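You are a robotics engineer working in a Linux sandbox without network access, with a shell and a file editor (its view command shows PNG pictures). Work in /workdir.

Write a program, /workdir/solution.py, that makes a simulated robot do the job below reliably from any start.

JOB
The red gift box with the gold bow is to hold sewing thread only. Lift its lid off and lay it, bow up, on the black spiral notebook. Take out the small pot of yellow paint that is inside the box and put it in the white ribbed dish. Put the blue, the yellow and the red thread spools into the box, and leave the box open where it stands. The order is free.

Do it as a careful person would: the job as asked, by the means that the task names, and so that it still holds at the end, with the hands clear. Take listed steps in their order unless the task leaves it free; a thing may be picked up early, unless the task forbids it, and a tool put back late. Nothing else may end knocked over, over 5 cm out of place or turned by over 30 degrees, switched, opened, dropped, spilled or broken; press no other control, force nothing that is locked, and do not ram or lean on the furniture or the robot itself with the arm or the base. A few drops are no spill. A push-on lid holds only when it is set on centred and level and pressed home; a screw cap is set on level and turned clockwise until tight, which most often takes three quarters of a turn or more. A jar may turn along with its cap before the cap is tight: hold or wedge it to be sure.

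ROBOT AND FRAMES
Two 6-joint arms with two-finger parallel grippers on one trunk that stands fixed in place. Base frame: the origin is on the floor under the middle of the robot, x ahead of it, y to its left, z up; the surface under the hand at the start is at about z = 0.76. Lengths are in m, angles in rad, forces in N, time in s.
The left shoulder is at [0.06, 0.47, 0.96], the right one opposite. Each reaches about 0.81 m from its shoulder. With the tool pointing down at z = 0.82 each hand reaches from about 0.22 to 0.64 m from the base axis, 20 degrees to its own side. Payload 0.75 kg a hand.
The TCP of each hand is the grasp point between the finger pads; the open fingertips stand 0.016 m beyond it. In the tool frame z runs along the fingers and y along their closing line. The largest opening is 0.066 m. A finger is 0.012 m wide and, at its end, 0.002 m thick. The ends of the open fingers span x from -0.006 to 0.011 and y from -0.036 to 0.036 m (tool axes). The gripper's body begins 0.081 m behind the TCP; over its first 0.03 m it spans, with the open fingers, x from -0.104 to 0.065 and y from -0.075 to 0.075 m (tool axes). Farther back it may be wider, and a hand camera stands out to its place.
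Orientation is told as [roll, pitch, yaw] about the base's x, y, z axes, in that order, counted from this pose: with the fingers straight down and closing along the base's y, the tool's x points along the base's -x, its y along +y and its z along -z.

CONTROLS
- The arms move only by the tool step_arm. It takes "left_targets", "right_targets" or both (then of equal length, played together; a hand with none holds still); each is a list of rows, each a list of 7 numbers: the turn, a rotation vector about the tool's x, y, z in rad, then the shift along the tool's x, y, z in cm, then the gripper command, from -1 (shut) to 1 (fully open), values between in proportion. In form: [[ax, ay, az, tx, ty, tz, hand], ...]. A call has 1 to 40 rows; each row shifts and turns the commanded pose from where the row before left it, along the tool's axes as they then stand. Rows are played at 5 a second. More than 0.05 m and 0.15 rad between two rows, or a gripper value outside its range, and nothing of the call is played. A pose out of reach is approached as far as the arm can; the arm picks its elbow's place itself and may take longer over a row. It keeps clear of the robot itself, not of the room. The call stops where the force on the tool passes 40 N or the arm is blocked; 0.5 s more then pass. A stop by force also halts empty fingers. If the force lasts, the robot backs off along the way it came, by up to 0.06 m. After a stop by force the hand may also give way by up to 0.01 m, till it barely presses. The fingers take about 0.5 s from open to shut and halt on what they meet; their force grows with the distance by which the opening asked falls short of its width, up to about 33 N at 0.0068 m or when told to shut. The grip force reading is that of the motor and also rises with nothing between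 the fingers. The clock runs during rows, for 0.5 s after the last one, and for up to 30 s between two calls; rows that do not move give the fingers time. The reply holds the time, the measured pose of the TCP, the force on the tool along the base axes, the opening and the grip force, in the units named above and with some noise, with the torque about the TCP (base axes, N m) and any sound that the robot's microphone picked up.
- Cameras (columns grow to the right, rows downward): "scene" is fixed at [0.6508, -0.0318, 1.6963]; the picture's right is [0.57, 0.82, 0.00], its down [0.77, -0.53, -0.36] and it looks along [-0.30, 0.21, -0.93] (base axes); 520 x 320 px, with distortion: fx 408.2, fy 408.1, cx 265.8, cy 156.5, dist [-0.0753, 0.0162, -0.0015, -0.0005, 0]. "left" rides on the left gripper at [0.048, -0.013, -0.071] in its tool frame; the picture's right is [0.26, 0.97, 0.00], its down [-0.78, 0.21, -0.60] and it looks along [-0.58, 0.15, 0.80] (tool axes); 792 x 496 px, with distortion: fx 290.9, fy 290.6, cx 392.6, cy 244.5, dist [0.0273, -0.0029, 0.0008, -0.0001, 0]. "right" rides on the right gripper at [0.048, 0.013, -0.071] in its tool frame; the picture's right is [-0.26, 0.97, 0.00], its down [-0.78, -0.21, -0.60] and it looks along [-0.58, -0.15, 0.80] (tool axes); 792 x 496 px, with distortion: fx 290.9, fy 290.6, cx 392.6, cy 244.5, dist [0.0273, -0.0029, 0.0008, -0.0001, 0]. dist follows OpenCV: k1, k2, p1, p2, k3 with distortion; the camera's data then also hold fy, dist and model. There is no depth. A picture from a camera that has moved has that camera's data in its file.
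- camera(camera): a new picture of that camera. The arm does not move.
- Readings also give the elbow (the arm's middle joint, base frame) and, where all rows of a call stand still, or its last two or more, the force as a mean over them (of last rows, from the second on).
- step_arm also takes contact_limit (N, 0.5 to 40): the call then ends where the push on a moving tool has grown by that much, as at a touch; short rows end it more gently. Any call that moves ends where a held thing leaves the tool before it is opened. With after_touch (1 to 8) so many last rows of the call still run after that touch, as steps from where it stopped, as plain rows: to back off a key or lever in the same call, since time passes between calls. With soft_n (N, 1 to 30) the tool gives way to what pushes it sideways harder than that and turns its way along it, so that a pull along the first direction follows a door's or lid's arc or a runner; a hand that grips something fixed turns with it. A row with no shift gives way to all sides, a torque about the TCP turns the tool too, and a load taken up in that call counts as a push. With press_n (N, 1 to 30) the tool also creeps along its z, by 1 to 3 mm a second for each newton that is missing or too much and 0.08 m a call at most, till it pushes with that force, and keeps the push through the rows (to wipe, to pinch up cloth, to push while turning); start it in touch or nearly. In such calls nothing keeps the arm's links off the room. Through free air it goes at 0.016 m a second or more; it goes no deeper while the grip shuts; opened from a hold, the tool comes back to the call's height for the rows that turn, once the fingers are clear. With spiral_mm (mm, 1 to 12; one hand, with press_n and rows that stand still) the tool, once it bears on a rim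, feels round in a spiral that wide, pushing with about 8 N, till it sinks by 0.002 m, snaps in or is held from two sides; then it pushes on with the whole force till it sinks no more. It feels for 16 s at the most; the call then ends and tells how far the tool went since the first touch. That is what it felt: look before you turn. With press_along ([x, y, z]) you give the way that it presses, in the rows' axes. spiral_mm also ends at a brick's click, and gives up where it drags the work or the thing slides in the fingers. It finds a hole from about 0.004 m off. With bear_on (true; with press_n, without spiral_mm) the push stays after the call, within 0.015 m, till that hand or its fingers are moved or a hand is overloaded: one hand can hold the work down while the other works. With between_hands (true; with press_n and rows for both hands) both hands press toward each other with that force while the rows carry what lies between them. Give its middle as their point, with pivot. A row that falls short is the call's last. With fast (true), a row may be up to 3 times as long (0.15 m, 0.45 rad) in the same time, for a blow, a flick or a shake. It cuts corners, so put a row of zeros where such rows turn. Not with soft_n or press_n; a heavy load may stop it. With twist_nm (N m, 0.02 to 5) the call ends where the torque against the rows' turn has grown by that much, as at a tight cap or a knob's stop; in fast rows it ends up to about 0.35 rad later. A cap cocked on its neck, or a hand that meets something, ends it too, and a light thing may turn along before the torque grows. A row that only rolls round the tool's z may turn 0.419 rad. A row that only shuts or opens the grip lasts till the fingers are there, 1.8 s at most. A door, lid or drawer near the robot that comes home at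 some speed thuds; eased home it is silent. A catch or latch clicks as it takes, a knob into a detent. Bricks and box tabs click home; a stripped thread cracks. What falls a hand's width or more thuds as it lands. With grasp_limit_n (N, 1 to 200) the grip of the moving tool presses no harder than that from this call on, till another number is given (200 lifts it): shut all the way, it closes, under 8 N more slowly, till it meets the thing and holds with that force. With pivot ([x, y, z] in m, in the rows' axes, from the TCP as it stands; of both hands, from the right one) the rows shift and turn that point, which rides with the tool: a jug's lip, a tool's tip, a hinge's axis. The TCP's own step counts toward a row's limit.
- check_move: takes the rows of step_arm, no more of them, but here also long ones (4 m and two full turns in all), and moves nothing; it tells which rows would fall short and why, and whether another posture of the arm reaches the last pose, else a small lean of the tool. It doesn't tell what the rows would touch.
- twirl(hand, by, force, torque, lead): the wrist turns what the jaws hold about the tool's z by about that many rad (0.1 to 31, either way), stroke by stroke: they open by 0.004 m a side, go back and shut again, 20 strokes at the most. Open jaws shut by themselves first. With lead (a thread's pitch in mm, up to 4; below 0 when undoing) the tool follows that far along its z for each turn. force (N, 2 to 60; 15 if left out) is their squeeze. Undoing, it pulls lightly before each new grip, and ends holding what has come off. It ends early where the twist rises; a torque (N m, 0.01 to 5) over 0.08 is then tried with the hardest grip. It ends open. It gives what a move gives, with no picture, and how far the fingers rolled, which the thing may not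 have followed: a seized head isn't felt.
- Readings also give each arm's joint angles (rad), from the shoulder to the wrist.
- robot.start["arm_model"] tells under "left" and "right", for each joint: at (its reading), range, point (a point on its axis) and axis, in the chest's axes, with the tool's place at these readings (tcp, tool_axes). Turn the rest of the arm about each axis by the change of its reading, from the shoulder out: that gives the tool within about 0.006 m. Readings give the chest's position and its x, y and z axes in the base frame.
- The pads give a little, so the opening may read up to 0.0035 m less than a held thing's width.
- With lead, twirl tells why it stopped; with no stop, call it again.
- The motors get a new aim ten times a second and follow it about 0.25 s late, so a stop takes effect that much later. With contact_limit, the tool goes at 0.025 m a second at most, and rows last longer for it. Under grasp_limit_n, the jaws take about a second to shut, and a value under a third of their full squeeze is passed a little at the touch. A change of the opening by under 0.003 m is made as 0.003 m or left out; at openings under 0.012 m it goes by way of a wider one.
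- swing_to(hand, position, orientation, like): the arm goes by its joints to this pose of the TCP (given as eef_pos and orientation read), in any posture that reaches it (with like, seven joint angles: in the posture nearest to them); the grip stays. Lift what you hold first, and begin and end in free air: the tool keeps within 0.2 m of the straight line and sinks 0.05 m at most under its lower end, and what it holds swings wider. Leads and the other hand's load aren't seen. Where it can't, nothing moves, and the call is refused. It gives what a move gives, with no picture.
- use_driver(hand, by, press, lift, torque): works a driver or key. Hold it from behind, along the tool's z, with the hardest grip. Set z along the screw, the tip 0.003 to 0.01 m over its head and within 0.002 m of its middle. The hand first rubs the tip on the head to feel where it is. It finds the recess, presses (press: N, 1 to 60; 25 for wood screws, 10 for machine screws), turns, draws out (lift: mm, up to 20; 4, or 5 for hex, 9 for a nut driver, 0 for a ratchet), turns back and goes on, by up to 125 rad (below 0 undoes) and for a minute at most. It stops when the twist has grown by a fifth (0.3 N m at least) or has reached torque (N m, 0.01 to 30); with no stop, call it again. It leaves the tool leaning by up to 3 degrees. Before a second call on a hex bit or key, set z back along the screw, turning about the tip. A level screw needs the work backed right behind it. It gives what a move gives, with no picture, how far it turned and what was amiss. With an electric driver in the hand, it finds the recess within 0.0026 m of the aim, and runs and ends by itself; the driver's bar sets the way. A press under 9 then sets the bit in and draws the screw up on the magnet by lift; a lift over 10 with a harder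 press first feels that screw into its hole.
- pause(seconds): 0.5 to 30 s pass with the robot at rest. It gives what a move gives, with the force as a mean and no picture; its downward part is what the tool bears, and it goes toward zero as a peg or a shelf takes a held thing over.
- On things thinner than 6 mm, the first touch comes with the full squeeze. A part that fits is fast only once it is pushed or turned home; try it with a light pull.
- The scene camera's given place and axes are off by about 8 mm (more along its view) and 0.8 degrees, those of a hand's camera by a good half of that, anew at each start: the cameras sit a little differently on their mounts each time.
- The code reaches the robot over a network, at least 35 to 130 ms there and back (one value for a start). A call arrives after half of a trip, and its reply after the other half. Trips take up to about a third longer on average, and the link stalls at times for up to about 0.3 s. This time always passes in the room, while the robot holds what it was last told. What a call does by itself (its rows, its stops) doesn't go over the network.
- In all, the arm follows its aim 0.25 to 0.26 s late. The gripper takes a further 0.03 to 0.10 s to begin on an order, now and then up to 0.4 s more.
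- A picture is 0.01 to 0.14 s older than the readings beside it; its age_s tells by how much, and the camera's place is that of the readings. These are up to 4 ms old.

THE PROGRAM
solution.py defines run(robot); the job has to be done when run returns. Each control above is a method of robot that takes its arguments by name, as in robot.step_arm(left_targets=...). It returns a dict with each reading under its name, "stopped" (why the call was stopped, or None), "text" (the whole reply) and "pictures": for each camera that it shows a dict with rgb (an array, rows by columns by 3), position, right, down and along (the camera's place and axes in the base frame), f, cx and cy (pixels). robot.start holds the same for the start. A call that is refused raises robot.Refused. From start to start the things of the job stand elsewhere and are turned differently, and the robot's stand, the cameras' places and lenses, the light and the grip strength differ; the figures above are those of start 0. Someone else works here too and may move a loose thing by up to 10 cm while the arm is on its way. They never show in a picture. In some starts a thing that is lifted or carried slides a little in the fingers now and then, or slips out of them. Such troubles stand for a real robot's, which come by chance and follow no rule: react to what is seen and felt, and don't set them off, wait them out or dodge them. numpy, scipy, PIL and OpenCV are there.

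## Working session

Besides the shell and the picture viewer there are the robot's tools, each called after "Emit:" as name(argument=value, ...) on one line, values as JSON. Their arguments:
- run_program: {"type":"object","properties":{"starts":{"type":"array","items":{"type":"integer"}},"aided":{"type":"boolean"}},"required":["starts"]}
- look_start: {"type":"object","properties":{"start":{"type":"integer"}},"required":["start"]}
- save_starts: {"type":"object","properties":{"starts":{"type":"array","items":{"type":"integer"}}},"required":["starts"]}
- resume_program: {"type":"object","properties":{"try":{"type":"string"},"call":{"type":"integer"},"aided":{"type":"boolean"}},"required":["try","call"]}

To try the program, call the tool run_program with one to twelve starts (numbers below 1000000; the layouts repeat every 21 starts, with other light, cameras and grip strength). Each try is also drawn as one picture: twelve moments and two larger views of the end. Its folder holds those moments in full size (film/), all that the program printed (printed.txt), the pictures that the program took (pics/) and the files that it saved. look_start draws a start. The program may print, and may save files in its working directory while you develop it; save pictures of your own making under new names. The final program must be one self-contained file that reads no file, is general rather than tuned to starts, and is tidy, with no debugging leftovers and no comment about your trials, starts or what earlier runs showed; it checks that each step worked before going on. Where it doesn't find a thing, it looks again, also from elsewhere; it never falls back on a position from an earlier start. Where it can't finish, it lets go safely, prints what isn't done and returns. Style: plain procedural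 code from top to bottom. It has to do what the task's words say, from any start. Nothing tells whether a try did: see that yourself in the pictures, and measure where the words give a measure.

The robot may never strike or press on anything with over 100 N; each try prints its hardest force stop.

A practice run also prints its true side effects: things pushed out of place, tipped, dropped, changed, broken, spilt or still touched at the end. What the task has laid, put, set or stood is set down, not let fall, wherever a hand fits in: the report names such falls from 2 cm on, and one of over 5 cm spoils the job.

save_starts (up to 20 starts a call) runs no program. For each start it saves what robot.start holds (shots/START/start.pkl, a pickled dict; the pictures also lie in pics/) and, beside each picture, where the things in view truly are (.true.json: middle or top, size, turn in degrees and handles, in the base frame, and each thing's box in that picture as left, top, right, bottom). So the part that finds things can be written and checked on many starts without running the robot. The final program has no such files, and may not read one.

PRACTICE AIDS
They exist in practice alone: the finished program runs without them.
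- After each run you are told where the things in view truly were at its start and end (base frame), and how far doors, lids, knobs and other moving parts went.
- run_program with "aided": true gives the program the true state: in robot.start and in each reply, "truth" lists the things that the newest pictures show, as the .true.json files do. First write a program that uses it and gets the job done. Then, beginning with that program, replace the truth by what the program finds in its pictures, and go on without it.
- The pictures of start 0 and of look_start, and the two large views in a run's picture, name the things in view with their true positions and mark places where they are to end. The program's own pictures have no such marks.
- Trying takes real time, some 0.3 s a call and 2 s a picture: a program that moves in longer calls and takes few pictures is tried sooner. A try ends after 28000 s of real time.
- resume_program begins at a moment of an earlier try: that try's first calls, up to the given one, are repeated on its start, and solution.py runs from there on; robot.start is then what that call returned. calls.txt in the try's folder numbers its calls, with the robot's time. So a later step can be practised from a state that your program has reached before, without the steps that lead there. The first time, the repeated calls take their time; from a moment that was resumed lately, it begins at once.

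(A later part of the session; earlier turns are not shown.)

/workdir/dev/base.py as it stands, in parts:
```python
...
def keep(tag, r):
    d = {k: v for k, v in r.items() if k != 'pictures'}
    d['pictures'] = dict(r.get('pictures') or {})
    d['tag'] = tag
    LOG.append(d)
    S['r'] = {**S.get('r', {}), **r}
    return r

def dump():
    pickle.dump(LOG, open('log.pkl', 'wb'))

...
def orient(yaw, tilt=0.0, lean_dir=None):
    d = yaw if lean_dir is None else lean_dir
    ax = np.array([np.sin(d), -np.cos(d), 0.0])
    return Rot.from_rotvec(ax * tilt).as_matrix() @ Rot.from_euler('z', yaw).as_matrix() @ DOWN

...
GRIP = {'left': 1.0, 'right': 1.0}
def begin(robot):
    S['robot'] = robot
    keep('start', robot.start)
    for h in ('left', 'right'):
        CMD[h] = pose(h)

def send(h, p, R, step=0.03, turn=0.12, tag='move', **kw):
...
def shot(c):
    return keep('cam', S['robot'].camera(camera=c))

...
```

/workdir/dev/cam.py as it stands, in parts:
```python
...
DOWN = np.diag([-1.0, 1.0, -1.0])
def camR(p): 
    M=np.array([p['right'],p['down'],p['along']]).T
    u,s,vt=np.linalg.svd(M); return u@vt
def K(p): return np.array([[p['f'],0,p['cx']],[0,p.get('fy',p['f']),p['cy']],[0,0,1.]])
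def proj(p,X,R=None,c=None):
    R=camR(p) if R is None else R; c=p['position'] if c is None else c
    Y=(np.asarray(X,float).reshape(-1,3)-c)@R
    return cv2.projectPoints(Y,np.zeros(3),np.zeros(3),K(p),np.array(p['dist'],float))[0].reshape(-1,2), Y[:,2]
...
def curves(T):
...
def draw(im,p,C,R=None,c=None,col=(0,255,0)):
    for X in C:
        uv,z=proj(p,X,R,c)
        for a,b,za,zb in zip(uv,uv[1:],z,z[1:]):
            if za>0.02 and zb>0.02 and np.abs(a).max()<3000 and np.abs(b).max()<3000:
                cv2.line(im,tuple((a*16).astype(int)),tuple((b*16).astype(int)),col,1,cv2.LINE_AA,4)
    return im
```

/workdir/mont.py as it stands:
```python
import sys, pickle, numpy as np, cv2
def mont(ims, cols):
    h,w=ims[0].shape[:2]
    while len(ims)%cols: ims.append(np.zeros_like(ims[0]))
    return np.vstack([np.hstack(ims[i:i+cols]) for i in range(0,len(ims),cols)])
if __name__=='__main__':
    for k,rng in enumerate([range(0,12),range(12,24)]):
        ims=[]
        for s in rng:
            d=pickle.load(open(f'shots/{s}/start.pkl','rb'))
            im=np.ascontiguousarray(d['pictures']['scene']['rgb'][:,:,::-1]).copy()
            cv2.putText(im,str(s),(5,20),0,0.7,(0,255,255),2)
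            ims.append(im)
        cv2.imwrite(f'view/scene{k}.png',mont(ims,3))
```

Emit:
run_program(starts=[0])

```text
start 0: the program ran to its end; ended at 24 s after 19 calls; force stops 0; side effects: none; picture: runs/006_start0/film.png
truly, at the start (base frame, m): box lid middle [0.5, 0.1, 0.857], turned -90.0 degrees; sketchbook middle [0.5, 0.29, 0.766], turned -90.0 degrees; bead dish top [0.55, -0.04, 0.768], turned -90.0 degrees; thread spool middle [0.403, -0.119, 0.781], turned 126.0 degrees; thread spool middle [0.412, -0.024, 0.781], turned 156.0 degrees; thread spool middle [0.381, 0.127, 0.781], turned -35.0 degrees; spare gift box middle [0.5, 0.1, 0.808], turned -90.0 degrees; moss bag middle [0.339, -0.25, 0.77]; bead dish middle [0.55, -0.04, 0.783], turned -90.0 degrees; silicone finger cap middle [0.548, 0.408, 0.767], turned 161.0 degrees; display base middle [0.55, -0.135, 0.766], turned -90.0 degrees; silicone finger cap middle [0.6, 0.423, 0.767], turned -137.0 degrees
truly, at the end (base frame, m): box lid middle [0.5, 0.1, 0.857], turned -90.0 degrees; sketchbook middle [0.5, 0.29, 0.766], turned -90.0 degrees; bead dish top [0.55, -0.04, 0.768], turned -90.0 degrees; thread spool middle [0.403, -0.119, 0.781], turned 126.0 degrees; thread spool middle [0.412, -0.024, 0.781], turned 156.0 degrees; thread spool middle [0.381, 0.127, 0.781], turned -35.0 degrees; spare gift box middle [0.5, 0.1, 0.808], turned -90.0 degrees; bead dish middle [0.55, -0.04, 0.783], turned -90.0 degrees; moss bag middle [0.339, -0.25, 0.77]; display base middle [0.55, -0.135, 0.766], turned -90.0 degrees; silicone finger cap middle [0.548, 0.408, 0.767], turned 161.0 degrees; glue trimming middle [0.702, 0.088, 0.761], its own corners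 [[0.688, 0.101, 0.761], [0.703, 0.082, 0.761], [0.714, 0.08, 0.761], [0.715, 0.087, 0.761]], 100% lying open; silicone finger cap middle [0.6, 0.423, 0.767], turned -137.0 degrees
[-1.0e-04  1.7e-03  7.0e-04]
[ 0.0002 -0.0012  0.0006]
[ 0.0003 -0.0009 -0.0004]
[ 0.0002 -0.0008 -0.0005]
[ 0.0008 -0.0002 -0.0006]
[ 0.0006 -0.0002 -0.0006]
```

```bash
cd /workdir; python3 - <<'E'
import sys; sys.path.insert(0,'dev')
from cam import *
from mont import mont
L=pickle.load(open('runs/006_start0/log.pkl','rb'))
ims=[]
k=0
for i,d in enumerate(L):
    if d['tag']=='cam':
        j=i-1
        while L[j]['tag']=='cam': j-=1
        p=d['pictures']['right']; t=np.array(L[j]['left_eef_pos'])
        off={0:0,2:-0.036,4:0,5:0,6:0}.get(k); k+=1
        if off is None: continue
        s=3.4
        xs=(np.arange(int(230*s))/s-115)/1000; zs=(160-np.arange(int(195*s))/s)/1000
        X,Z=np.meshgrid(xs,zs)
        P=np.c_[t[0]+X.ravel(),t[1]+off+0*X.ravel(),t[2]+Z.ravel()]
        uv,_=proj(p,P)
        im=cv2.remap(p['rgb'][:,:,::-1].copy(),uv.reshape(*X.shape,2).astype('f'),None,cv2.INTER_CUBIC)
        im=(255*(im/255.)**0.55).astype('uint8')
        ov=im.copy()
        for v in range(-110,120,10):
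            cv2.line(ov,(int((v+115)*s),0),(int((v+115)*s),999),(0,255,255) if v%50 else (0,0,255),1)
        for v in range(-30,160,10):
            cv2.line(ov,(0,int((160-v)*s)),(999,int((160-v)*s)),(0,255,255) if v%50 else (0,0,255),1)
        im=cv2.addWeighted(im,.75,ov,.25,0)
        ims.append(im)
cv2.imwrite('view/a.png',mont([ims[i] for i in (0,1,2,4)],2))
E
```

```text
(no output)
```

View /workdir/view/a.png

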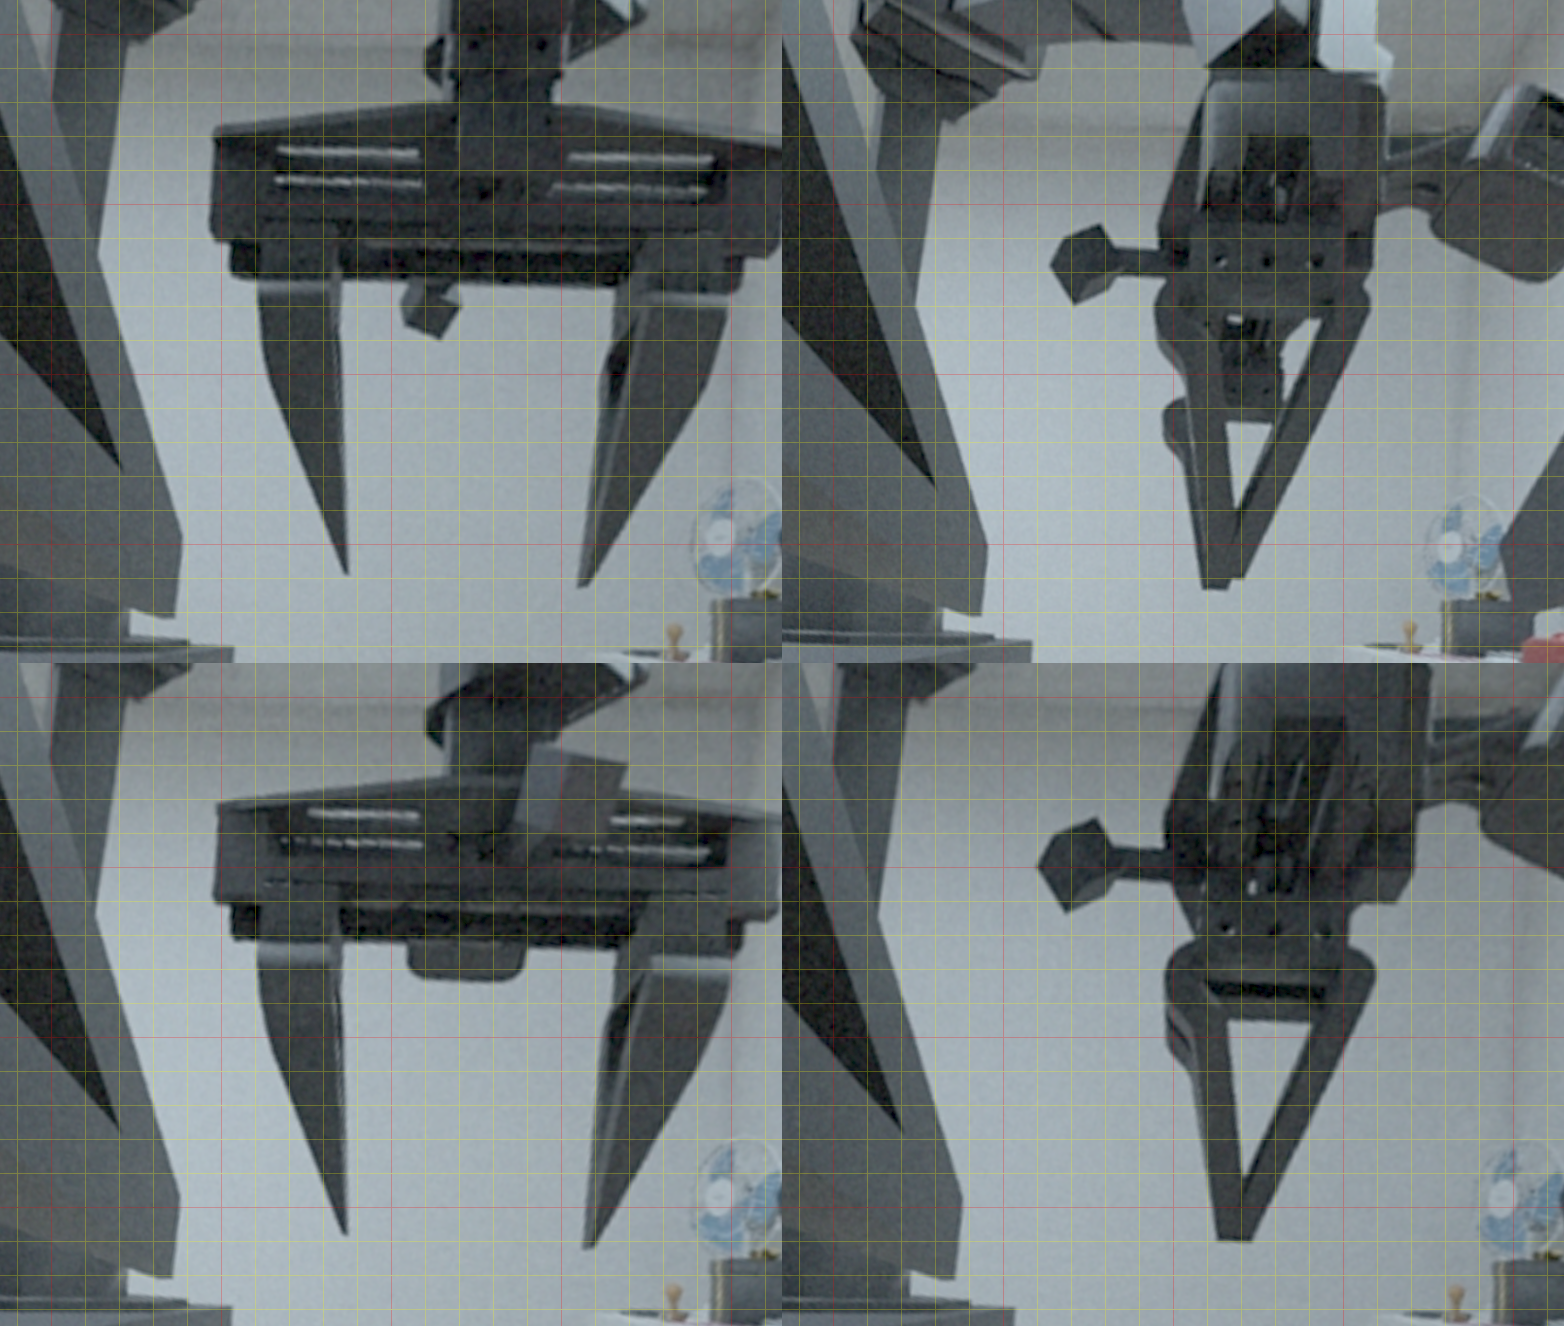

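```bash
cd /workdir; cat dev/base.py > solution.py; cat >> solution.py <<'E'

def run(robot):
    begin(robot)
    d = np.radians
    def az(h, p): return np.arctan2(p[1] - (0.47 if h == 'left' else -0.47), p[0] - 0.06)
    def go(h, p, yaw, tilt, lean=None):
        p = np.array(p, float)
        send(h, p, orient(d(yaw), d(tilt), az(h, p) if lean is None else d(lean)), step=0.04)
        keep('zero', robot.step_arm(**{h + '_targets': [[0,0,0,0,0,0,GRIP[h]]]}))
        shot(h)
    shot('scene')
    for p, yaw, tilt in [((0.33,-0.10,1.0),0,0), ((0.33,-0.10,0.9),0,0), ((0.36,-0.05,0.9),45,0), ((0.42,-0.14,0.87),45,0),((0.42,-0.14,0.95),0,10),
                         ((0.45,-0.10,0.88),45,20),((0.52,-0.05,0.88),40,25),((0.48,-0.2,0.88),-20,0),((0.48,-0.2,0.88),30,0),((0.3,0.0,0.88),60,0),((0.3,0.0,0.88),10,0),((0.3,0.0,0.95),-40,0),
                         ((0.30,-0.33,0.98),30,0)]:
        go('right', p, yaw, tilt)
    for p, yaw, tilt in [((0.35,0.2,1.0),0,0), ((0.35,0.2,0.92),-30,0), ((0.35,0.1,0.92),-30,0), ((0.33,0.05,0.87),-50,0), ((0.33,0.05,0.87),0,0),((0.33,0.05,0.95),-90,0),
                         ((0.40,0.12,0.99),-45,0),((0.48,0.11,0.97),-45,10),((0.5,0.1,0.93),-45,10),((0.5,0.1,0.93),-90,15),((0.5,0.1,0.93),0,15),((0.5,0.1,0.93),40,15),
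                         ((0.5,0.1,0.93),-45,30),((0.53,-0.02,0.93),-45,38),((0.55,-0.04,0.87),-45,38),((0.45,-0.02,0.95),-45,30),((0.42,-0.06,0.86),-55,30),((0.42,0.1,0.98),-55,10),
                         ((0.45,0.3,0.95),-90,0),((0.45,0.3,0.86),-90,0),((0.45,0.3,0.86),-20,0),((0.45,0.3,1.0),-20,0),((0.30,0.38,1.0),-20,0)]:
        go('left', p, yaw, tilt)
    shot('scene')
    dump()
E
```

```text
(no output)
```

Emit:
run_program(starts=[2,19,6], aided=true)

```text
start 2: the program ran to its end; ended at 101 s after 110 calls; force stops 0; side effects: none; picture: runs/007_start2/film.png
truly, at the start (base frame, m): box lid middle [0.5, 0.1, 0.857], turned -90.0 degrees; sketchbook middle [0.364, 0.314, 0.766], turned -10.0 degrees; bead dish top [0.55, -0.04, 0.768], turned -90.0 degrees; thread spool middle [0.456, -0.065, 0.781], turned -104.0 degrees; thread spool middle [0.427, -0.12, 0.781], turned 80.0 degrees; thread spool middle [0.387, -0.059, 0.781], turned 44.0 degrees; spare gift box middle [0.5, 0.1, 0.808], turned -90.0 degrees; moss bag middle [0.339, -0.25, 0.77]; bead dish middle [0.55, -0.04, 0.783], turned -90.0 degrees; display base middle [0.55, -0.135, 0.766], turned -90.0 degrees; silicone finger cap middle [0.548, 0.407, 0.767], turned 161.0 degrees
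truly, at the end (base frame, m): box lid middle [0.5, 0.1, 0.857], turned -90.0 degrees; sketchbook middle [0.364, 0.314, 0.766], turned -10.0 degrees; bead dish top [0.55, -0.04, 0.768], turned -90.0 degrees; thread spool middle [0.456, -0.065, 0.781], turned -104.0 degrees; thread spool middle [0.427, -0.12, 0.781], turned 80.0 degrees; thread spool middle [0.387, -0.059, 0.781], turned 44.0 degrees; moss bag middle [0.339, -0.25, 0.77]; silicone finger cap middle [0.548, 0.407, 0.767], turned 161.0 degrees; paint rag middle [0.608, -0.367, 0.761], its own corners [[0.498, -0.274, 0.761], [0.513, -0.471, 0.761], [0.711, -0.457, 0.761], [0.696, -0.26, 0.761]], 100% lying open; display base middle [0.55, -0.135, 0.766], turned -90.0 degrees; silicone finger cap middle [0.6, 0.423, 0.767], turned -137.0 degrees; spare gift box middle [0.5, 0.1, 0.808], turned -90.0 degrees; silicone finger cap middle [0.63, 0.501, 0.767], turned -161.0 degrees; bead dish middle [0.55, -0.04, 0.783], turned -90.0 degrees
truly, parts that move: doll head turns from 0 (shut) to 90 (open) degrees: 0 at the start, 0 to 0 on the way, 0 at the end; glue gun trigger turns from 0 (shut) to 17 (open) degrees: -0 at the start, -0 to -0 on the way, -0 at the end

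start 19: the program ran to its end; ended at 96 s after 110 calls; force stops 0; side effects: none; picture: runs/007_start19/film.png
truly, at the start (base frame, m): box lid middle [0.5, 0.1, 0.857], turned -90.0 degrees; sketchbook middle [0.473, 0.282, 0.766], turned -88.0 degrees; bead dish top [0.42, -0.053, 0.768], turned -86.0 degrees; thread spool middle [0.393, 0.089, 0.781], turned -80.0 degrees; thread spool middle [0.342, -0.168, 0.781], turned 86.0 degrees; thread spool middle [0.292, 0.045, 0.781], turned -60.0 degrees; bead dish middle [0.42, -0.053, 0.783], turned -86.0 degrees; moss bag middle [0.339, -0.25, 0.77]; spare gift box middle [0.5, 0.1, 0.808], turned -90.0 degrees; display base middle [0.55, -0.135, 0.766], turned -90.0 degrees
truly, at the end (base frame, m): box lid middle [0.497, 0.103, 0.857], turned -91.0 degrees; sketchbook middle [0.473, 0.282, 0.766], turned -88.0 degrees; bead dish top [0.42, -0.053, 0.768], turned -86.0 degrees; thread spool middle [0.393, 0.089, 0.781], turned -80.0 degrees; thread spool middle [0.342, -0.168, 0.781], turned 86.0 degrees; thread spool middle [0.292, 0.045, 0.781], turned -60.0 degrees; moss bag middle [0.339, -0.25, 0.77]; silicone finger cap middle [0.548, 0.408, 0.767], turned 161.0 degrees; bead dish middle [0.42, -0.053, 0.783], turned -86.0 degrees; paint rag middle [0.608, -0.367, 0.761], its own corners [[0.498, -0.274, 0.761], [0.513, -0.471, 0.761], [0.711, -0.457, 0.761], [0.696, -0.26, 0.761]], 100% lying open; display base middle [0.55, -0.135, 0.766], turned -90.0 degrees; silicone finger cap middle [0.6, 0.423, 0.767], turned -137.0 degrees; spare gift box middle [0.497, 0.102, 0.808], turned -90.0 degrees; silicone finger cap middle [0.63, 0.501, 0.767], turned -161.0 degrees
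truly, parts that move: doll head turns from 0 (shut) to 90 (open) degrees: 0 at the start, 0 to 0 on the way, 0 at the end; glue gun trigger turns from 0 (shut) to 17 (open) degrees: -0 at the start, -0 to -0 on the way, -0 at the end

start 6: the program ran to its end; ended at 101 s after 110 calls; force stops 0; side effects: none; picture: runs/007_start6/film.png
truly, at the start (base frame, m): box lid middle [0.5, 0.15, 0.857], turned -90.0 degrees; sketchbook middle [0.435, 0.326, 0.766], turned -96.0 degrees; bead dish top [0.55, 0.01, 0.768], turned -90.0 degrees; thread spool middle [0.349, -0.001, 0.781], turned 18.0 degrees; thread spool middle [0.408, -0.003, 0.781], turned 84.0 degrees; thread spool middle [0.394, 0.078, 0.781], turned 20.0 degrees; spare gift box middle [0.5, 0.15, 0.808], turned -90.0 degrees; moss bag middle [0.339, -0.2, 0.77]; bead dish middle [0.55, 0.01, 0.783], turned -90.0 degrees; display base middle [0.55, -0.085, 0.766], turned -90.0 degrees; silicone finger cap middle [0.548, 0.458, 0.767], turned 161.0 degrees; silicone finger cap middle [0.6, 0.473, 0.767], turned -137.0 degrees
truly, at the end (base frame, m): box lid middle [0.5, 0.15, 0.857], turned -90.0 degrees; sketchbook middle [0.435, 0.326, 0.766], turned -96.0 degrees; bead dish top [0.55, 0.01, 0.768], turned -90.0 degrees; thread spool middle [0.349, -0.001, 0.781], turned 18.0 degrees; thread spool middle [0.408, -0.003, 0.781], turned 84.0 degrees; thread spool middle [0.394, 0.078, 0.781], turned 20.0 degrees; moss bag middle [0.339, -0.2, 0.77]; silicone finger cap middle [0.548, 0.458, 0.767], turned 161.0 degrees; spare gift box middle [0.5, 0.15, 0.808], turned -90.0 degrees; paint rag middle [0.608, -0.317, 0.761], its own corners [[0.498, -0.224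, 0.761], [0.513, -0.421, 0.761], [0.711, -0.407, 0.761], [0.696, -0.21, 0.761]], 100% lying open; silicone finger cap middle [0.6, 0.473, 0.767], turned -137.0 degrees; display base middle [0.55, -0.085, 0.766], turned -90.0 degrees
truly, parts that move: doll head turns from 0 (shut) to 90 (open) degrees: 0 at the start, 0 to 0 on the way, 0 at the end
```

```bash
cd /workdir; cat > dev/sfm.py <<'E'
import sys; sys.path.insert(0,'dev'); sys.path.insert(0,'.')
from cam import *
def load(run,h):
    L=pickle.load(open(f'runs/{run}/log.pkl','rb'))
    V=[]; last=None
    for d in L:
        if 'left_eef_pos' in d: last=d
        if d['tag'] in('cam','start') and h in d['pictures']:
            V.append(dict(p=d['pictures'][h],q=np.array(last[h+'_joint angles']),t=np.array(last[h+'_eef_pos']),
              R=Rot.from_euler('xyz',last[h+'_orientation']).as_matrix()@DOWN,F=np.array(last[h+'_ft_force'])))
    return L,V
def feats(V):
    g=np.array([cv2.cvtColor(v['p']['rgb'],cv2.COLOR_RGB2GRAY) for v in V])
    fing=(np.percentile(g,80,axis=0)<60).astype('uint8')
    m=255-255*cv2.dilate(fing,np.ones((11,11),'uint8'))
    sift=cv2.SIFT_create(contrastThreshold=0.015)
    for v,gg in zip(V,g):
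        kp,de=sift.detectAndCompute(gg,m)
        de=np.sqrt(de/de.sum(1,keepdims=True))
        uv=np.array([k.pt for k in kp])
        v['uv']=uv; v['de']=de.astype('f')
        v['n']=cv2.undistortPoints(uv[:,None],K(v['p']),np.array(v['p']['dist'],float))[:,0]
def match(a,b):
    D=a['de']@b['de'].T
    j=D.argmax(1); best=D.max(1); D2=D.copy(); D2[np.arange(len(j)),j]=-1
    ok=(np.sqrt(np.maximum(0,2-2*best))<0.8*np.sqrt(2-2*D2.max(1)))&(D.argmax(0)[j]==np.arange(len(j)))
    i=np.where(ok)[0]; j=j[ok]
    if len(i)<15: return None
    E,m=cv2.findEssentialMat(a['n'][i],b['n'][j],np.eye(3),cv2.USAC_MAGSAC,0.999,1.0/291)
    if m is None or m.sum()<15: return None
    m=m[:,0]>0
    return i[m],j[m]
if __name__=='__main__':
  for run in sys.argv[1:]:
    for h in('left','right'):
        L,V=load(run,h); feats(V)
        M={}
        for i in range(len(V)):
            for j in range(i):
                m=match(V[i],V[j])
                if m is not None: M[i,j]=m
        print(run,h,[len(v['uv']) for v in V][:5],len(M),[sum(len(m[0]) for k,m in M.items() if i in k) for i in range(len(V))])
        pickle.dump((V,M,L[0]['arm_model'][h],L[0]['truth']),open(f'dev/{run}_{h}.pkl','wb'))
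E
time python3 dev/sfm.py 007_start2 007_start19 007_start6
```

```text
007_start2 left [1058, 751, 713, 672, 733] 125 [327, 248, 518, 533, 364, 0, 110, 790, 1010, 926, 306, 396, 59, 519, 808, 439, 826, 486, 820, 118, 34, 34, 277, 356]
007_start2 right [1161, 1269, 1031, 926, 901] 43 [609, 683, 525, 203, 175, 520, 142, 83, 235, 182, 19, 75, 198, 159]
007_start19 left [823, 768, 587, 596, 438] 114 [229, 347, 288, 251, 169, 0, 272, 714, 829, 755, 201, 248, 130, 401, 747, 427, 693, 386, 890, 378, 119, 183, 417, 206]
007_start19 right [882, 858, 850, 691, 563] 36 [462, 593, 476, 179, 105, 392, 101, 80, 248, 181, 27, 53, 109, 166]
007_start6 left [667, 718, 748, 737, 589] 131 [276, 412, 524, 576, 378, 33, 244, 1031, 957, 834, 387, 313, 67, 541, 810, 522, 725, 505, 972, 396, 152, 199, 335, 275]
007_start6 right [939, 1041, 1053, 913, 980] 54 [672, 790, 757, 426, 299, 526, 238, 101, 367, 288, 33, 193, 142, 206]
real	0m56.673s
user	1m39.277s
sys	0m1.961s
```

```bash
cd /workdir; cat > dev/ba.py <<'E'
import sys; sys.path.insert(0,'dev'); sys.path.insert(0,'.')
from cam import *
from scipy.optimize import least_squares
J=[0,1,3,4,5,6]
def axes(am,q):
    T=np.eye(3); o=np.zeros(3); A=[];P=[]
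    for j in J:
        a=np.array(am['axis'][j]); a/=np.linalg.norm(a); pt=np.array(am['point'][j])
        A.append(T@a); P.append(T@pt+o)
        Rj=Rot.from_rotvec(a*(q[j]-am['at'][j])).as_matrix()
        o=o+T@(pt-Rj@pt); T=T@Rj
    return np.array(A),np.array(P)+[0,0,0.96],T@np.array(am['tcp'])+o+[0,0,0.96],T@np.array(am['tool_axes']).T
def setup(name):
    V,M,am,T=pickle.load(open(f'dev/{name}.pkl','rb'))
    for v in V:
        v['A'],v['P'],_,_=axes(am,v['q']); v['Rc']=camR(v['p']); v['c']=v['p']['position']
    I=[];Jx=[];a=[];b=[]
    for (i,j),(u,w) in M.items():
        k=np.random.RandomState(0).permutation(len(u))[:60]
        I+=[i]*len(k); Jx+=[j]*len(k); a.append(V[i]['n'][u[k]]); b.append(V[j]['n'][w[k]])
    a=np.vstack(a); b=np.vstack(b)
    return V,am,T,(np.array(I),np.array(Jx),np.c_[a,np.ones(len(a))],np.c_[b,np.ones(len(b))])
def samp(Rs,cs,D):
    I,Jx,a,b=D
    ra=np.einsum('nij,nj->ni',Rs[I],a); rb=np.einsum('nij,nj->ni',Rs[Jx],b); t=cs[I]-cs[Jx]
    e=np.sum(np.cross(ra,rb)*t,1)
    ga=np.einsum('nji,nj->ni',Rs[I],np.cross(rb,t))[:,:2]; gb=np.einsum('nji,nj->ni',Rs[Jx],np.cross(t,ra))[:,:2]
    return 291*e/np.sqrt((ga**2).sum(1)+(gb**2).sum(1))
def poses(V,dq,w,t,wb=None):
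    Rs=[];cs=[]
    for n,v in enumerate(V):
        d=dq[n] if np.ndim(dq)==2 else dq
        R=v['R']@Rot.from_rotvec(w).as_matrix()@v['R'].T
        Rc=R@v['Rc']; c=v['t']+R@(v['c']-v['t'])+v['R']@t
        for k in range(5,-1,-1):
            Rk=Rot.from_rotvec(v['A'][k]*d[k]).as_matrix()
            Rc=Rk@Rc; c=v['P'][k]+Rk@(c-v['P'][k])
        Rs.append(Rc); cs.append(c)
    return np.array(Rs),np.array(cs)
def solve(f,n,x=None):
    x=np.zeros(n) if x is None else x
    for sc in(8,2,0.7):
        x=least_squares(f,x,loss='cauchy',f_scale=sc,x_scale=0.01,max_nfev=25).x
    return x
if __name__=='__main__':
  np.set_printoptions(suppress=True,linewidth=200)
  for name in sys.argv[1:]:
    V,am,T,D=setup(name)
    z=np.zeros
    r=samp(*poses(V,z(6),z(3),z(3)),D); print(name,'raw',np.median(abs(r)))
    x=solve(lambda x:np.r_[samp(*poses(V,z(6),x[:3],x[3:]),D),x[3:]/0.01],6)
    print(' tool',np.median(abs(samp(*poses(V,z(6),x[:3],x[3:]),D))).round(3),np.degrees(x[:3]).round(2),(x[3:]*1e3).round(1))
    x=solve(lambda x:np.r_[samp(*poses(V,x[:6],x[6:9],x[9:]),D),x[:9]/0.05,x[9:]/0.01],12)
    print(' joints+tool',np.median(abs(samp(*poses(V,x[:6],x[6:9],x[9:]),D))).round(3),np.degrees(x[:9]).round(2),(x[9:]*1e3).round(1))
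E
time python3 dev/ba.py 007_start2_left 007_start2_right 007_start19_left 007_start19_right 007_start6_left 007_start6_right
```

```text
007_start2_left raw 5.169666876058926
 tool 3.589 [ 4.75 -1.61  6.95] [-2.3 52.4  5.3]
 joints+tool 0.265 [-0.    0.55 -0.36  4.29 -2.07 -8.52  0.14  0.32 -0.76] [2.3 1.7 2.5]
007_start2_right raw 4.343563555776932
 tool 0.844 [-0.5   1.47  7.  ] [-0.1  5.4 -2.9]
 joints+tool 0.252 [-0.   -0.06  0.34  1.48  0.86 -0.09  0.01  0.68  6.01] [ 1.3  6.  -0. ]
007_start19_left raw 7.027918534305855
 tool 3.49 [ 2.69  3.1  -7.55] [-16.1   7.9 -36.2]
 joints+tool 0.245 [-0.    0.26  0.28  4.17  1.5  -0.32 -0.04  0.48 -5.09] [1.9 1.2 6.7]
007_start19_right raw 3.608614274692834
 tool 2.062 [ 2.29 -2.55 -1.31] [ 6.4  8.7 -6. ]
 joints+tool 0.234 [-0.    0.19  0.03 -3.69 -0.94  0.47 -0.33 -0.45  1.7 ] [-2.4  1.9 -6.3]
007_start6_left raw 1.0654252877292225
 tool 0.57 [-0.4  -0.62  0.62] [ 3.8 -6.1 -3.8]
 joints+tool 0.219 [-0.    0.38 -0.44  0.41 -0.88 -0.31 -0.47 -0.08  0.67] [ 2.  -6.3 -3. ]
007_start6_right raw 4.355731759128197
 tool 2.634 [ 2.96 -1.88 -0.24] [ 9.7 10.3 15.9]
 joints+tool 0.23 [ 0.    0.92 -0.32 -4.55  0.54 13.1   0.03  0.45 -9.47] [3.7 3.4 0.3]
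real	0m8.700s
user	0m15.761s
sys	0m0.302s
```

```bash
cd /workdir; cat > dev/ba2.py <<'E'
from ba import *
from mont import mont
name=sys.argv[1]
V,am,T,D=setup(name)
sig=np.r_[np.radians([0.5,0.6,0.6,3,2,4]),np.radians([.5,.5,.5]),[.004]*3]
x=solve(lambda x:np.r_[samp(*poses(V,x[:6],x[6:9],x[9:]),D),0.5*x/sig],12)
print(np.degrees(x[:9]).round(2),(x[9:]*1e3).round(1))
Rs,cs=poses(V,x[:6],x[6:9],x[9:])
C=curves(T)
ims=[draw(V[i]['p']['rgb'][:,:,::-1].copy(),V[i]['p'],C,Rs[i],cs[i]) for i in map(int,sys.argv[2:])]
cv2.imwrite('view/a.png',mont(ims,2))
E
python3 dev/ba2.py 007_start2_left 4 8 11 15 17 21
```

```text
[-0.    0.54 -0.36  4.29 -2.07 -7.93  0.14  0.32 -0.18] [2.3 1.7 2.5]
```

View /workdir/view/a.png

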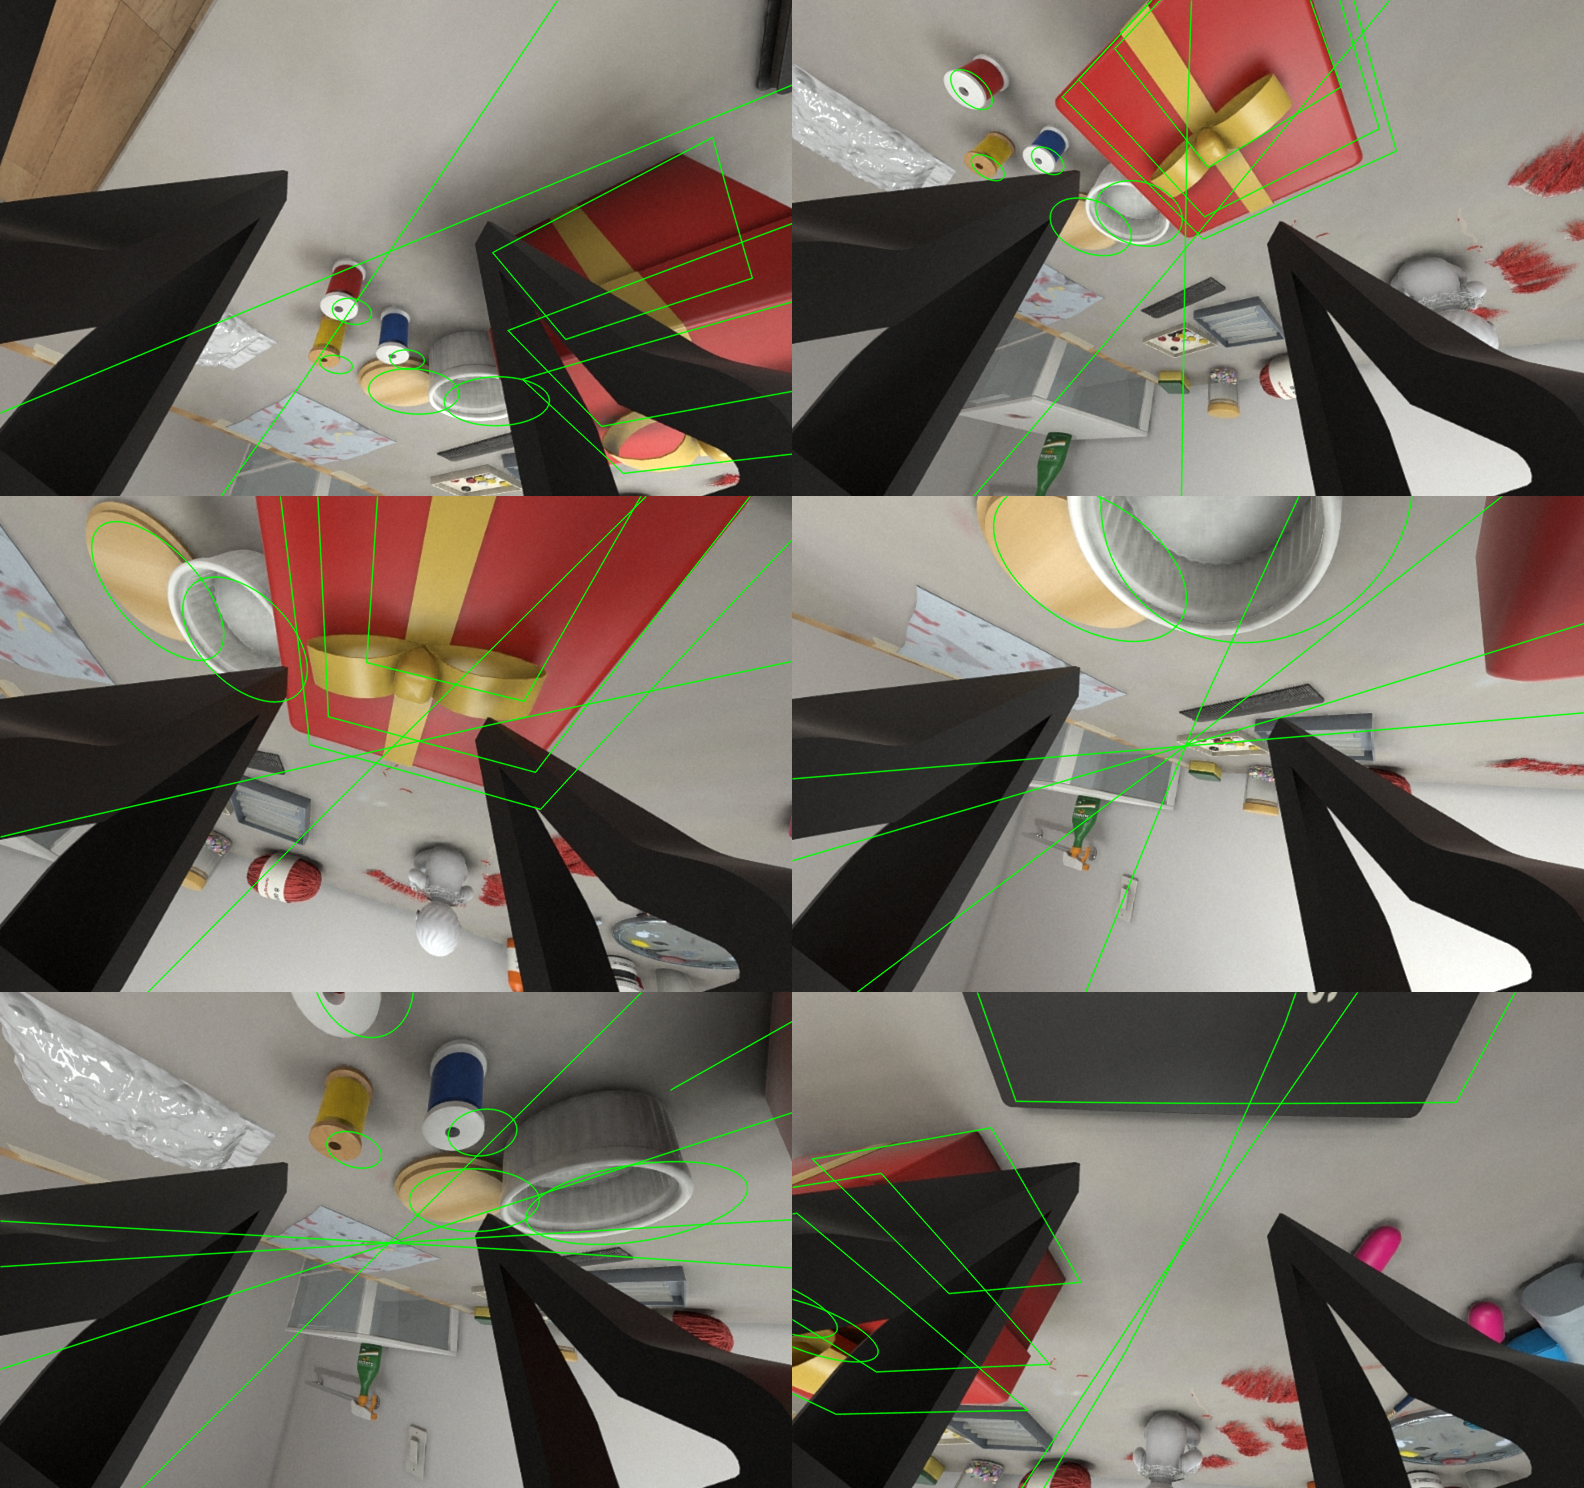

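```bash
cd /workdir; cat > dev/ba3.py <<'E'
from ba import *
from scipy.sparse.csgraph import connected_components
from scipy.sparse import coo_matrix
np.set_printoptions(suppress=True,linewidth=200)
def tri(Rs,cs,obs):
    v,k,n=obs
    d=np.einsum('nij,nj->ni',Rs[v],np.c_[n,np.ones(len(n))]); d/=np.linalg.norm(d,axis=1)[:,None]
    w=np.ones(len(v))
    for it in range(2):
        Pm=(np.eye(3)-d[:,:,None]*d[:,None,:])*w[:,None,None]
        A=np.zeros((k.max()+1,3,3)); b=np.zeros((k.max()+1,3))
        np.add.at(A,k,Pm); np.add.at(b,k,np.einsum('nij,nj->ni',Pm,cs[v]))
        X=np.linalg.solve(A+1e-9*np.eye(3),b[...,None])[...,0]
        w=1/np.sum((X[k]-cs[v])**2,1)
    Y=np.einsum('nji,nj->ni',Rs[v],X[k]-cs[v])
    return X,291*(Y[:,:2]/Y[:,2:]-n)
def holes(V,Rs,cs,T):
    out=[]
    for i,v in enumerate(V):
        g=cv2.GaussianBlur(cv2.cvtColor(v['p']['rgb'],cv2.COLOR_RGB2GRAY).astype('f'),(0,0),0.7)
        for t in T:
            if t['name']!='thread spool': continue
            c=np.array(t['centre'][:2]+[0.803])
            if np.linalg.norm(c-cs[i])>0.35 or (cs[i][2]-.803)/np.linalg.norm(c-cs[i])<0.5: continue
            s=np.arange(-60,61)*0.0005; X,Y=np.meshgrid(s,s)
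            uv,z=proj(v['p'],np.c_[c[0]+X.ravel(),c[1]+Y.ravel(),0.803+0*X.ravel()],Rs[i],cs[i])
            if z.min()<0.03: continue
            o=cv2.remap(g,uv.reshape(121,121,2).astype('f'),None,cv2.INTER_LINEAR)
            r=np.hypot(*np.mgrid[-24:25,-24:25])*0.5
            tm=np.clip((r-3.3)/1+.5,0,1).astype('f'); m=(r<10).astype('f')
            sc=np.nan_to_num(cv2.matchTemplate(o,tm,cv2.TM_CCOEFF_NORMED,mask=m),posinf=0)
            j=np.unravel_index(sc.argmax(),sc.shape)
            if sc.max()>0.85:
                P=c+[(j[1]-36)*.0005,(j[0]-36)*.0005,0]; Y=(P-cs[i])@Rs[i]
                out.append((i,c,Y[:2]/Y[2]))
    return out
for name in sys.argv[1:]:
    V,am,T,D=setup(name); M=pickle.load(open(f'dev/{name}.pkl','rb'))[1]
    sig=np.r_[np.radians([0.5,0.6,0.6,3,2,4]),np.radians([.5,.5,.5]),[.004]*3]
    x=solve(lambda x:np.r_[samp(*poses(V,x[:6],x[6:9],x[9:]),D),0.5*x/sig],12)
    Rs,cs=poses(V,x[:6],x[6:9],x[9:])
    off=np.r_[0,np.cumsum([len(v['n']) for v in V])]; a=[];b=[]
    for (i,j),(u,w) in M.items():
        ok=abs(samp(Rs,cs,(np.full(len(u),i),np.full(len(u),j),np.c_[V[i]['n'][u],np.ones(len(u))],np.c_[V[j]['n'][w],np.ones(len(u))])))<1.5
        a+=list(off[i]+u[ok]); b+=list(off[j]+w[ok])
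    lab=connected_components(coo_matrix((np.ones(len(a)),(a,b)),shape=(off[-1],)*2),directed=False)[1]
    vi=np.repeat(np.arange(len(V)),np.diff(off)); N=np.vstack([v['n'] for v in V])
    def sub(ok): return vi[ok],np.unique(lab[ok],return_inverse=True)[1],N[ok]
    ok=np.bincount(lab)[lab]>=3
    X,r=tri(Rs,cs,sub(ok)); bad=np.unique(lab[ok][np.abs(r).max(1)>3]); ok&=~np.isin(lab,bad)
    obs=sub(ok)
    H=holes(V,Rs,cs,T); hv=np.array([h[0] for h in H]); hX=np.array([h[1] for h in H]); hn=np.array([h[2] for h in H])
    def hres(Rs,cs):
        Y=np.einsum('nji,nj->ni',Rs[hv],hX-cs[hv]); return (Y[:,:2]/Y[:,2:]-hn)*Y[:,2:]*1000
    def f(x):
        Rs,cs=poses(V,x[:6],x[6:9],x[9:]); return np.r_[tri(Rs,cs,obs)[1].ravel(),0.5*x/sig]
    x=least_squares(f,x,loss='cauchy',f_scale=0.7,x_scale=0.01,max_nfev=15).x
    Rs,cs=poses(V,x[:6],x[6:9],x[9:]); X,r=tri(Rs,cs,obs)
    print(name,'pts',len(X),'res',np.median(abs(r)).round(2),np.degrees(x[:9]).round(2),(x[9:]*1e3).round(1))
    hist=np.histogram(X[:,2],np.arange(.745,.79,.002))[0]; print('  z',hist)
    def g(y):
        dq=x[:6]+[y[0],0,0,0,0,0]; Rs,cs=poses(V,dq,x[6:9],x[9:]); return hres(Rs,cs+[0,0,y[1]]).ravel()
    y=least_squares(g,[0,0],loss='cauchy',x_scale=.01).x
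    print('  holes',len(H),'J1',np.degrees(y[0]).round(2),'dz',(y[1]*1e3).round(1),'res mm',np.percentile(abs(g(y)),[50,80,95]).round(2))
    print('  per view',[round(float(np.median(abs(r[obs[0]==i]))),2) if (obs[0]==i).any() else None for i in range(len(V))])
E
time python3 dev/ba3.py 007_start2_left 007_start2_right 007_start19_left 007_start19_right 007_start6_left 007_start6_right
```

```text
007_start2_left pts 627 res 0.24 [ 0.    0.62 -0.25  4.29 -2.21 -7.81  0.15  0.33 -0.03] [1.9 1.8 2.3]
  z [15 15 39 95 48 39 29 22 23 12 12 14  9 11 16 14  8  4  4  1  4  2]
  holes 20 J1 -0.62 dz 0.5 res mm [1.68 2.66 3.85]
  per view [0.24, 0.17, 0.26, 0.28, 0.2, None, 0.11, 0.27, 0.26, 0.29, 0.25, 0.27, 0.26, 0.31, 0.21, 0.31, 0.18, 0.18, 0.22, 0.22, 0.23, 0.17, 0.25, 0.27]
007_start2_right pts 300 res 0.2 [0.   0.03 0.31 1.5  0.86 5.42 0.03 0.7  0.51] [ 1.9  5.8 -0.2]
  z [ 0  4  2  0  9 14 59 60 30 17 12 11  5  5 10  6  5 15  4  2  1  3]
  holes 21 J1 -0.68 dz 6.9 res mm [1.6  2.67 3.31]
  per view [0.18, 0.18, 0.18, 0.29, 0.32, 0.2, 0.27, 0.26, 0.17, 0.23, None, 0.3, 0.19, 0.18]
007_start19_left pts 613 res 0.23 [ 0.    0.24  0.18  4.17  1.62 -1.73 -0.03  0.47 -6.52] [1.8 1.3 6.6]
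  z [ 7 18 52 70 70 46 27 26 27 20 35 52 10  5  9  8  3  1  2  2  6  4]
  holes 14 J1 -2.23 dz 7.8 res mm [0.77 1.54 2.35]
  per view [0.21, 0.19, 0.23, 0.28, 0.2, None, 0.16, 0.21, 0.27, 0.3, 0.22, 0.26, 0.28, 0.26, 0.21, 0.25, 0.21, 0.22, 0.23, 0.25, 0.21, 0.16, 0.17, 0.21]
007_start19_right pts 251 res 0.17 [ 0.    0.09 -0.   -3.71 -0.86  2.06 -0.36 -0.49  0.1 ] [-1.9  1.8 -5.6]
  z [ 0  1  3  1  1  1  4 18 39 17 20 15  7 12 13  6  6  9  8 13  9  6]
  holes 14 J1 1.54 dz -1.8 res mm [0.9  1.25 1.77]
  per view [0.16, 0.16, 0.18, 0.24, 0.17, 0.2, 0.27, 0.11, 0.13, 0.16, 0.22, 0.26, 0.17, 0.17]
007_start6_left pts 700 res 0.19 [ 0.    0.36 -0.39  0.4  -0.91 -0.35 -0.47 -0.1   0.61] [ 2.  -6.3 -3. ]
  z [  2   1   2   5  15  20  93 105  46  25  22  33  53  39  10  11   8  10   6   7   5   1]
  holes 20 J1 0.45 dz -2.9 res mm [1.37 2.53 3.16]
  per view [0.17, 0.18, 0.21, 0.24, 0.18, 0.19, 0.11, 0.19, 0.22, 0.19, 0.2, 0.23, 0.17, 0.23, 0.18, 0.24, 0.2, 0.16, 0.18, 0.12, 0.13, 0.11, 0.22, 0.19]
007_start6_right pts 384 res 0.2 [  0.     0.93  -0.38  -4.54   0.6   13.61   0.01   0.42 -10.  ] [ 3.8  3.3 -0.1]
  z [ 6  3  5 19 55 78 26 25 16  9  6 12  5 16 13  4 13 15  6  0  4  1]
  holes 17 J1 1.45 dz 6.6 res mm [1.05 2.71 3.33]
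  per view [0.17, 0.15, 0.2, 0.23, 0.25, 0.2, 0.3, 0.25, 0.19, 0.19, 0.65, 0.29, 0.2, 0.19]
real	0m9.777s
user	0m15.528s
sys	0m0.321s
```

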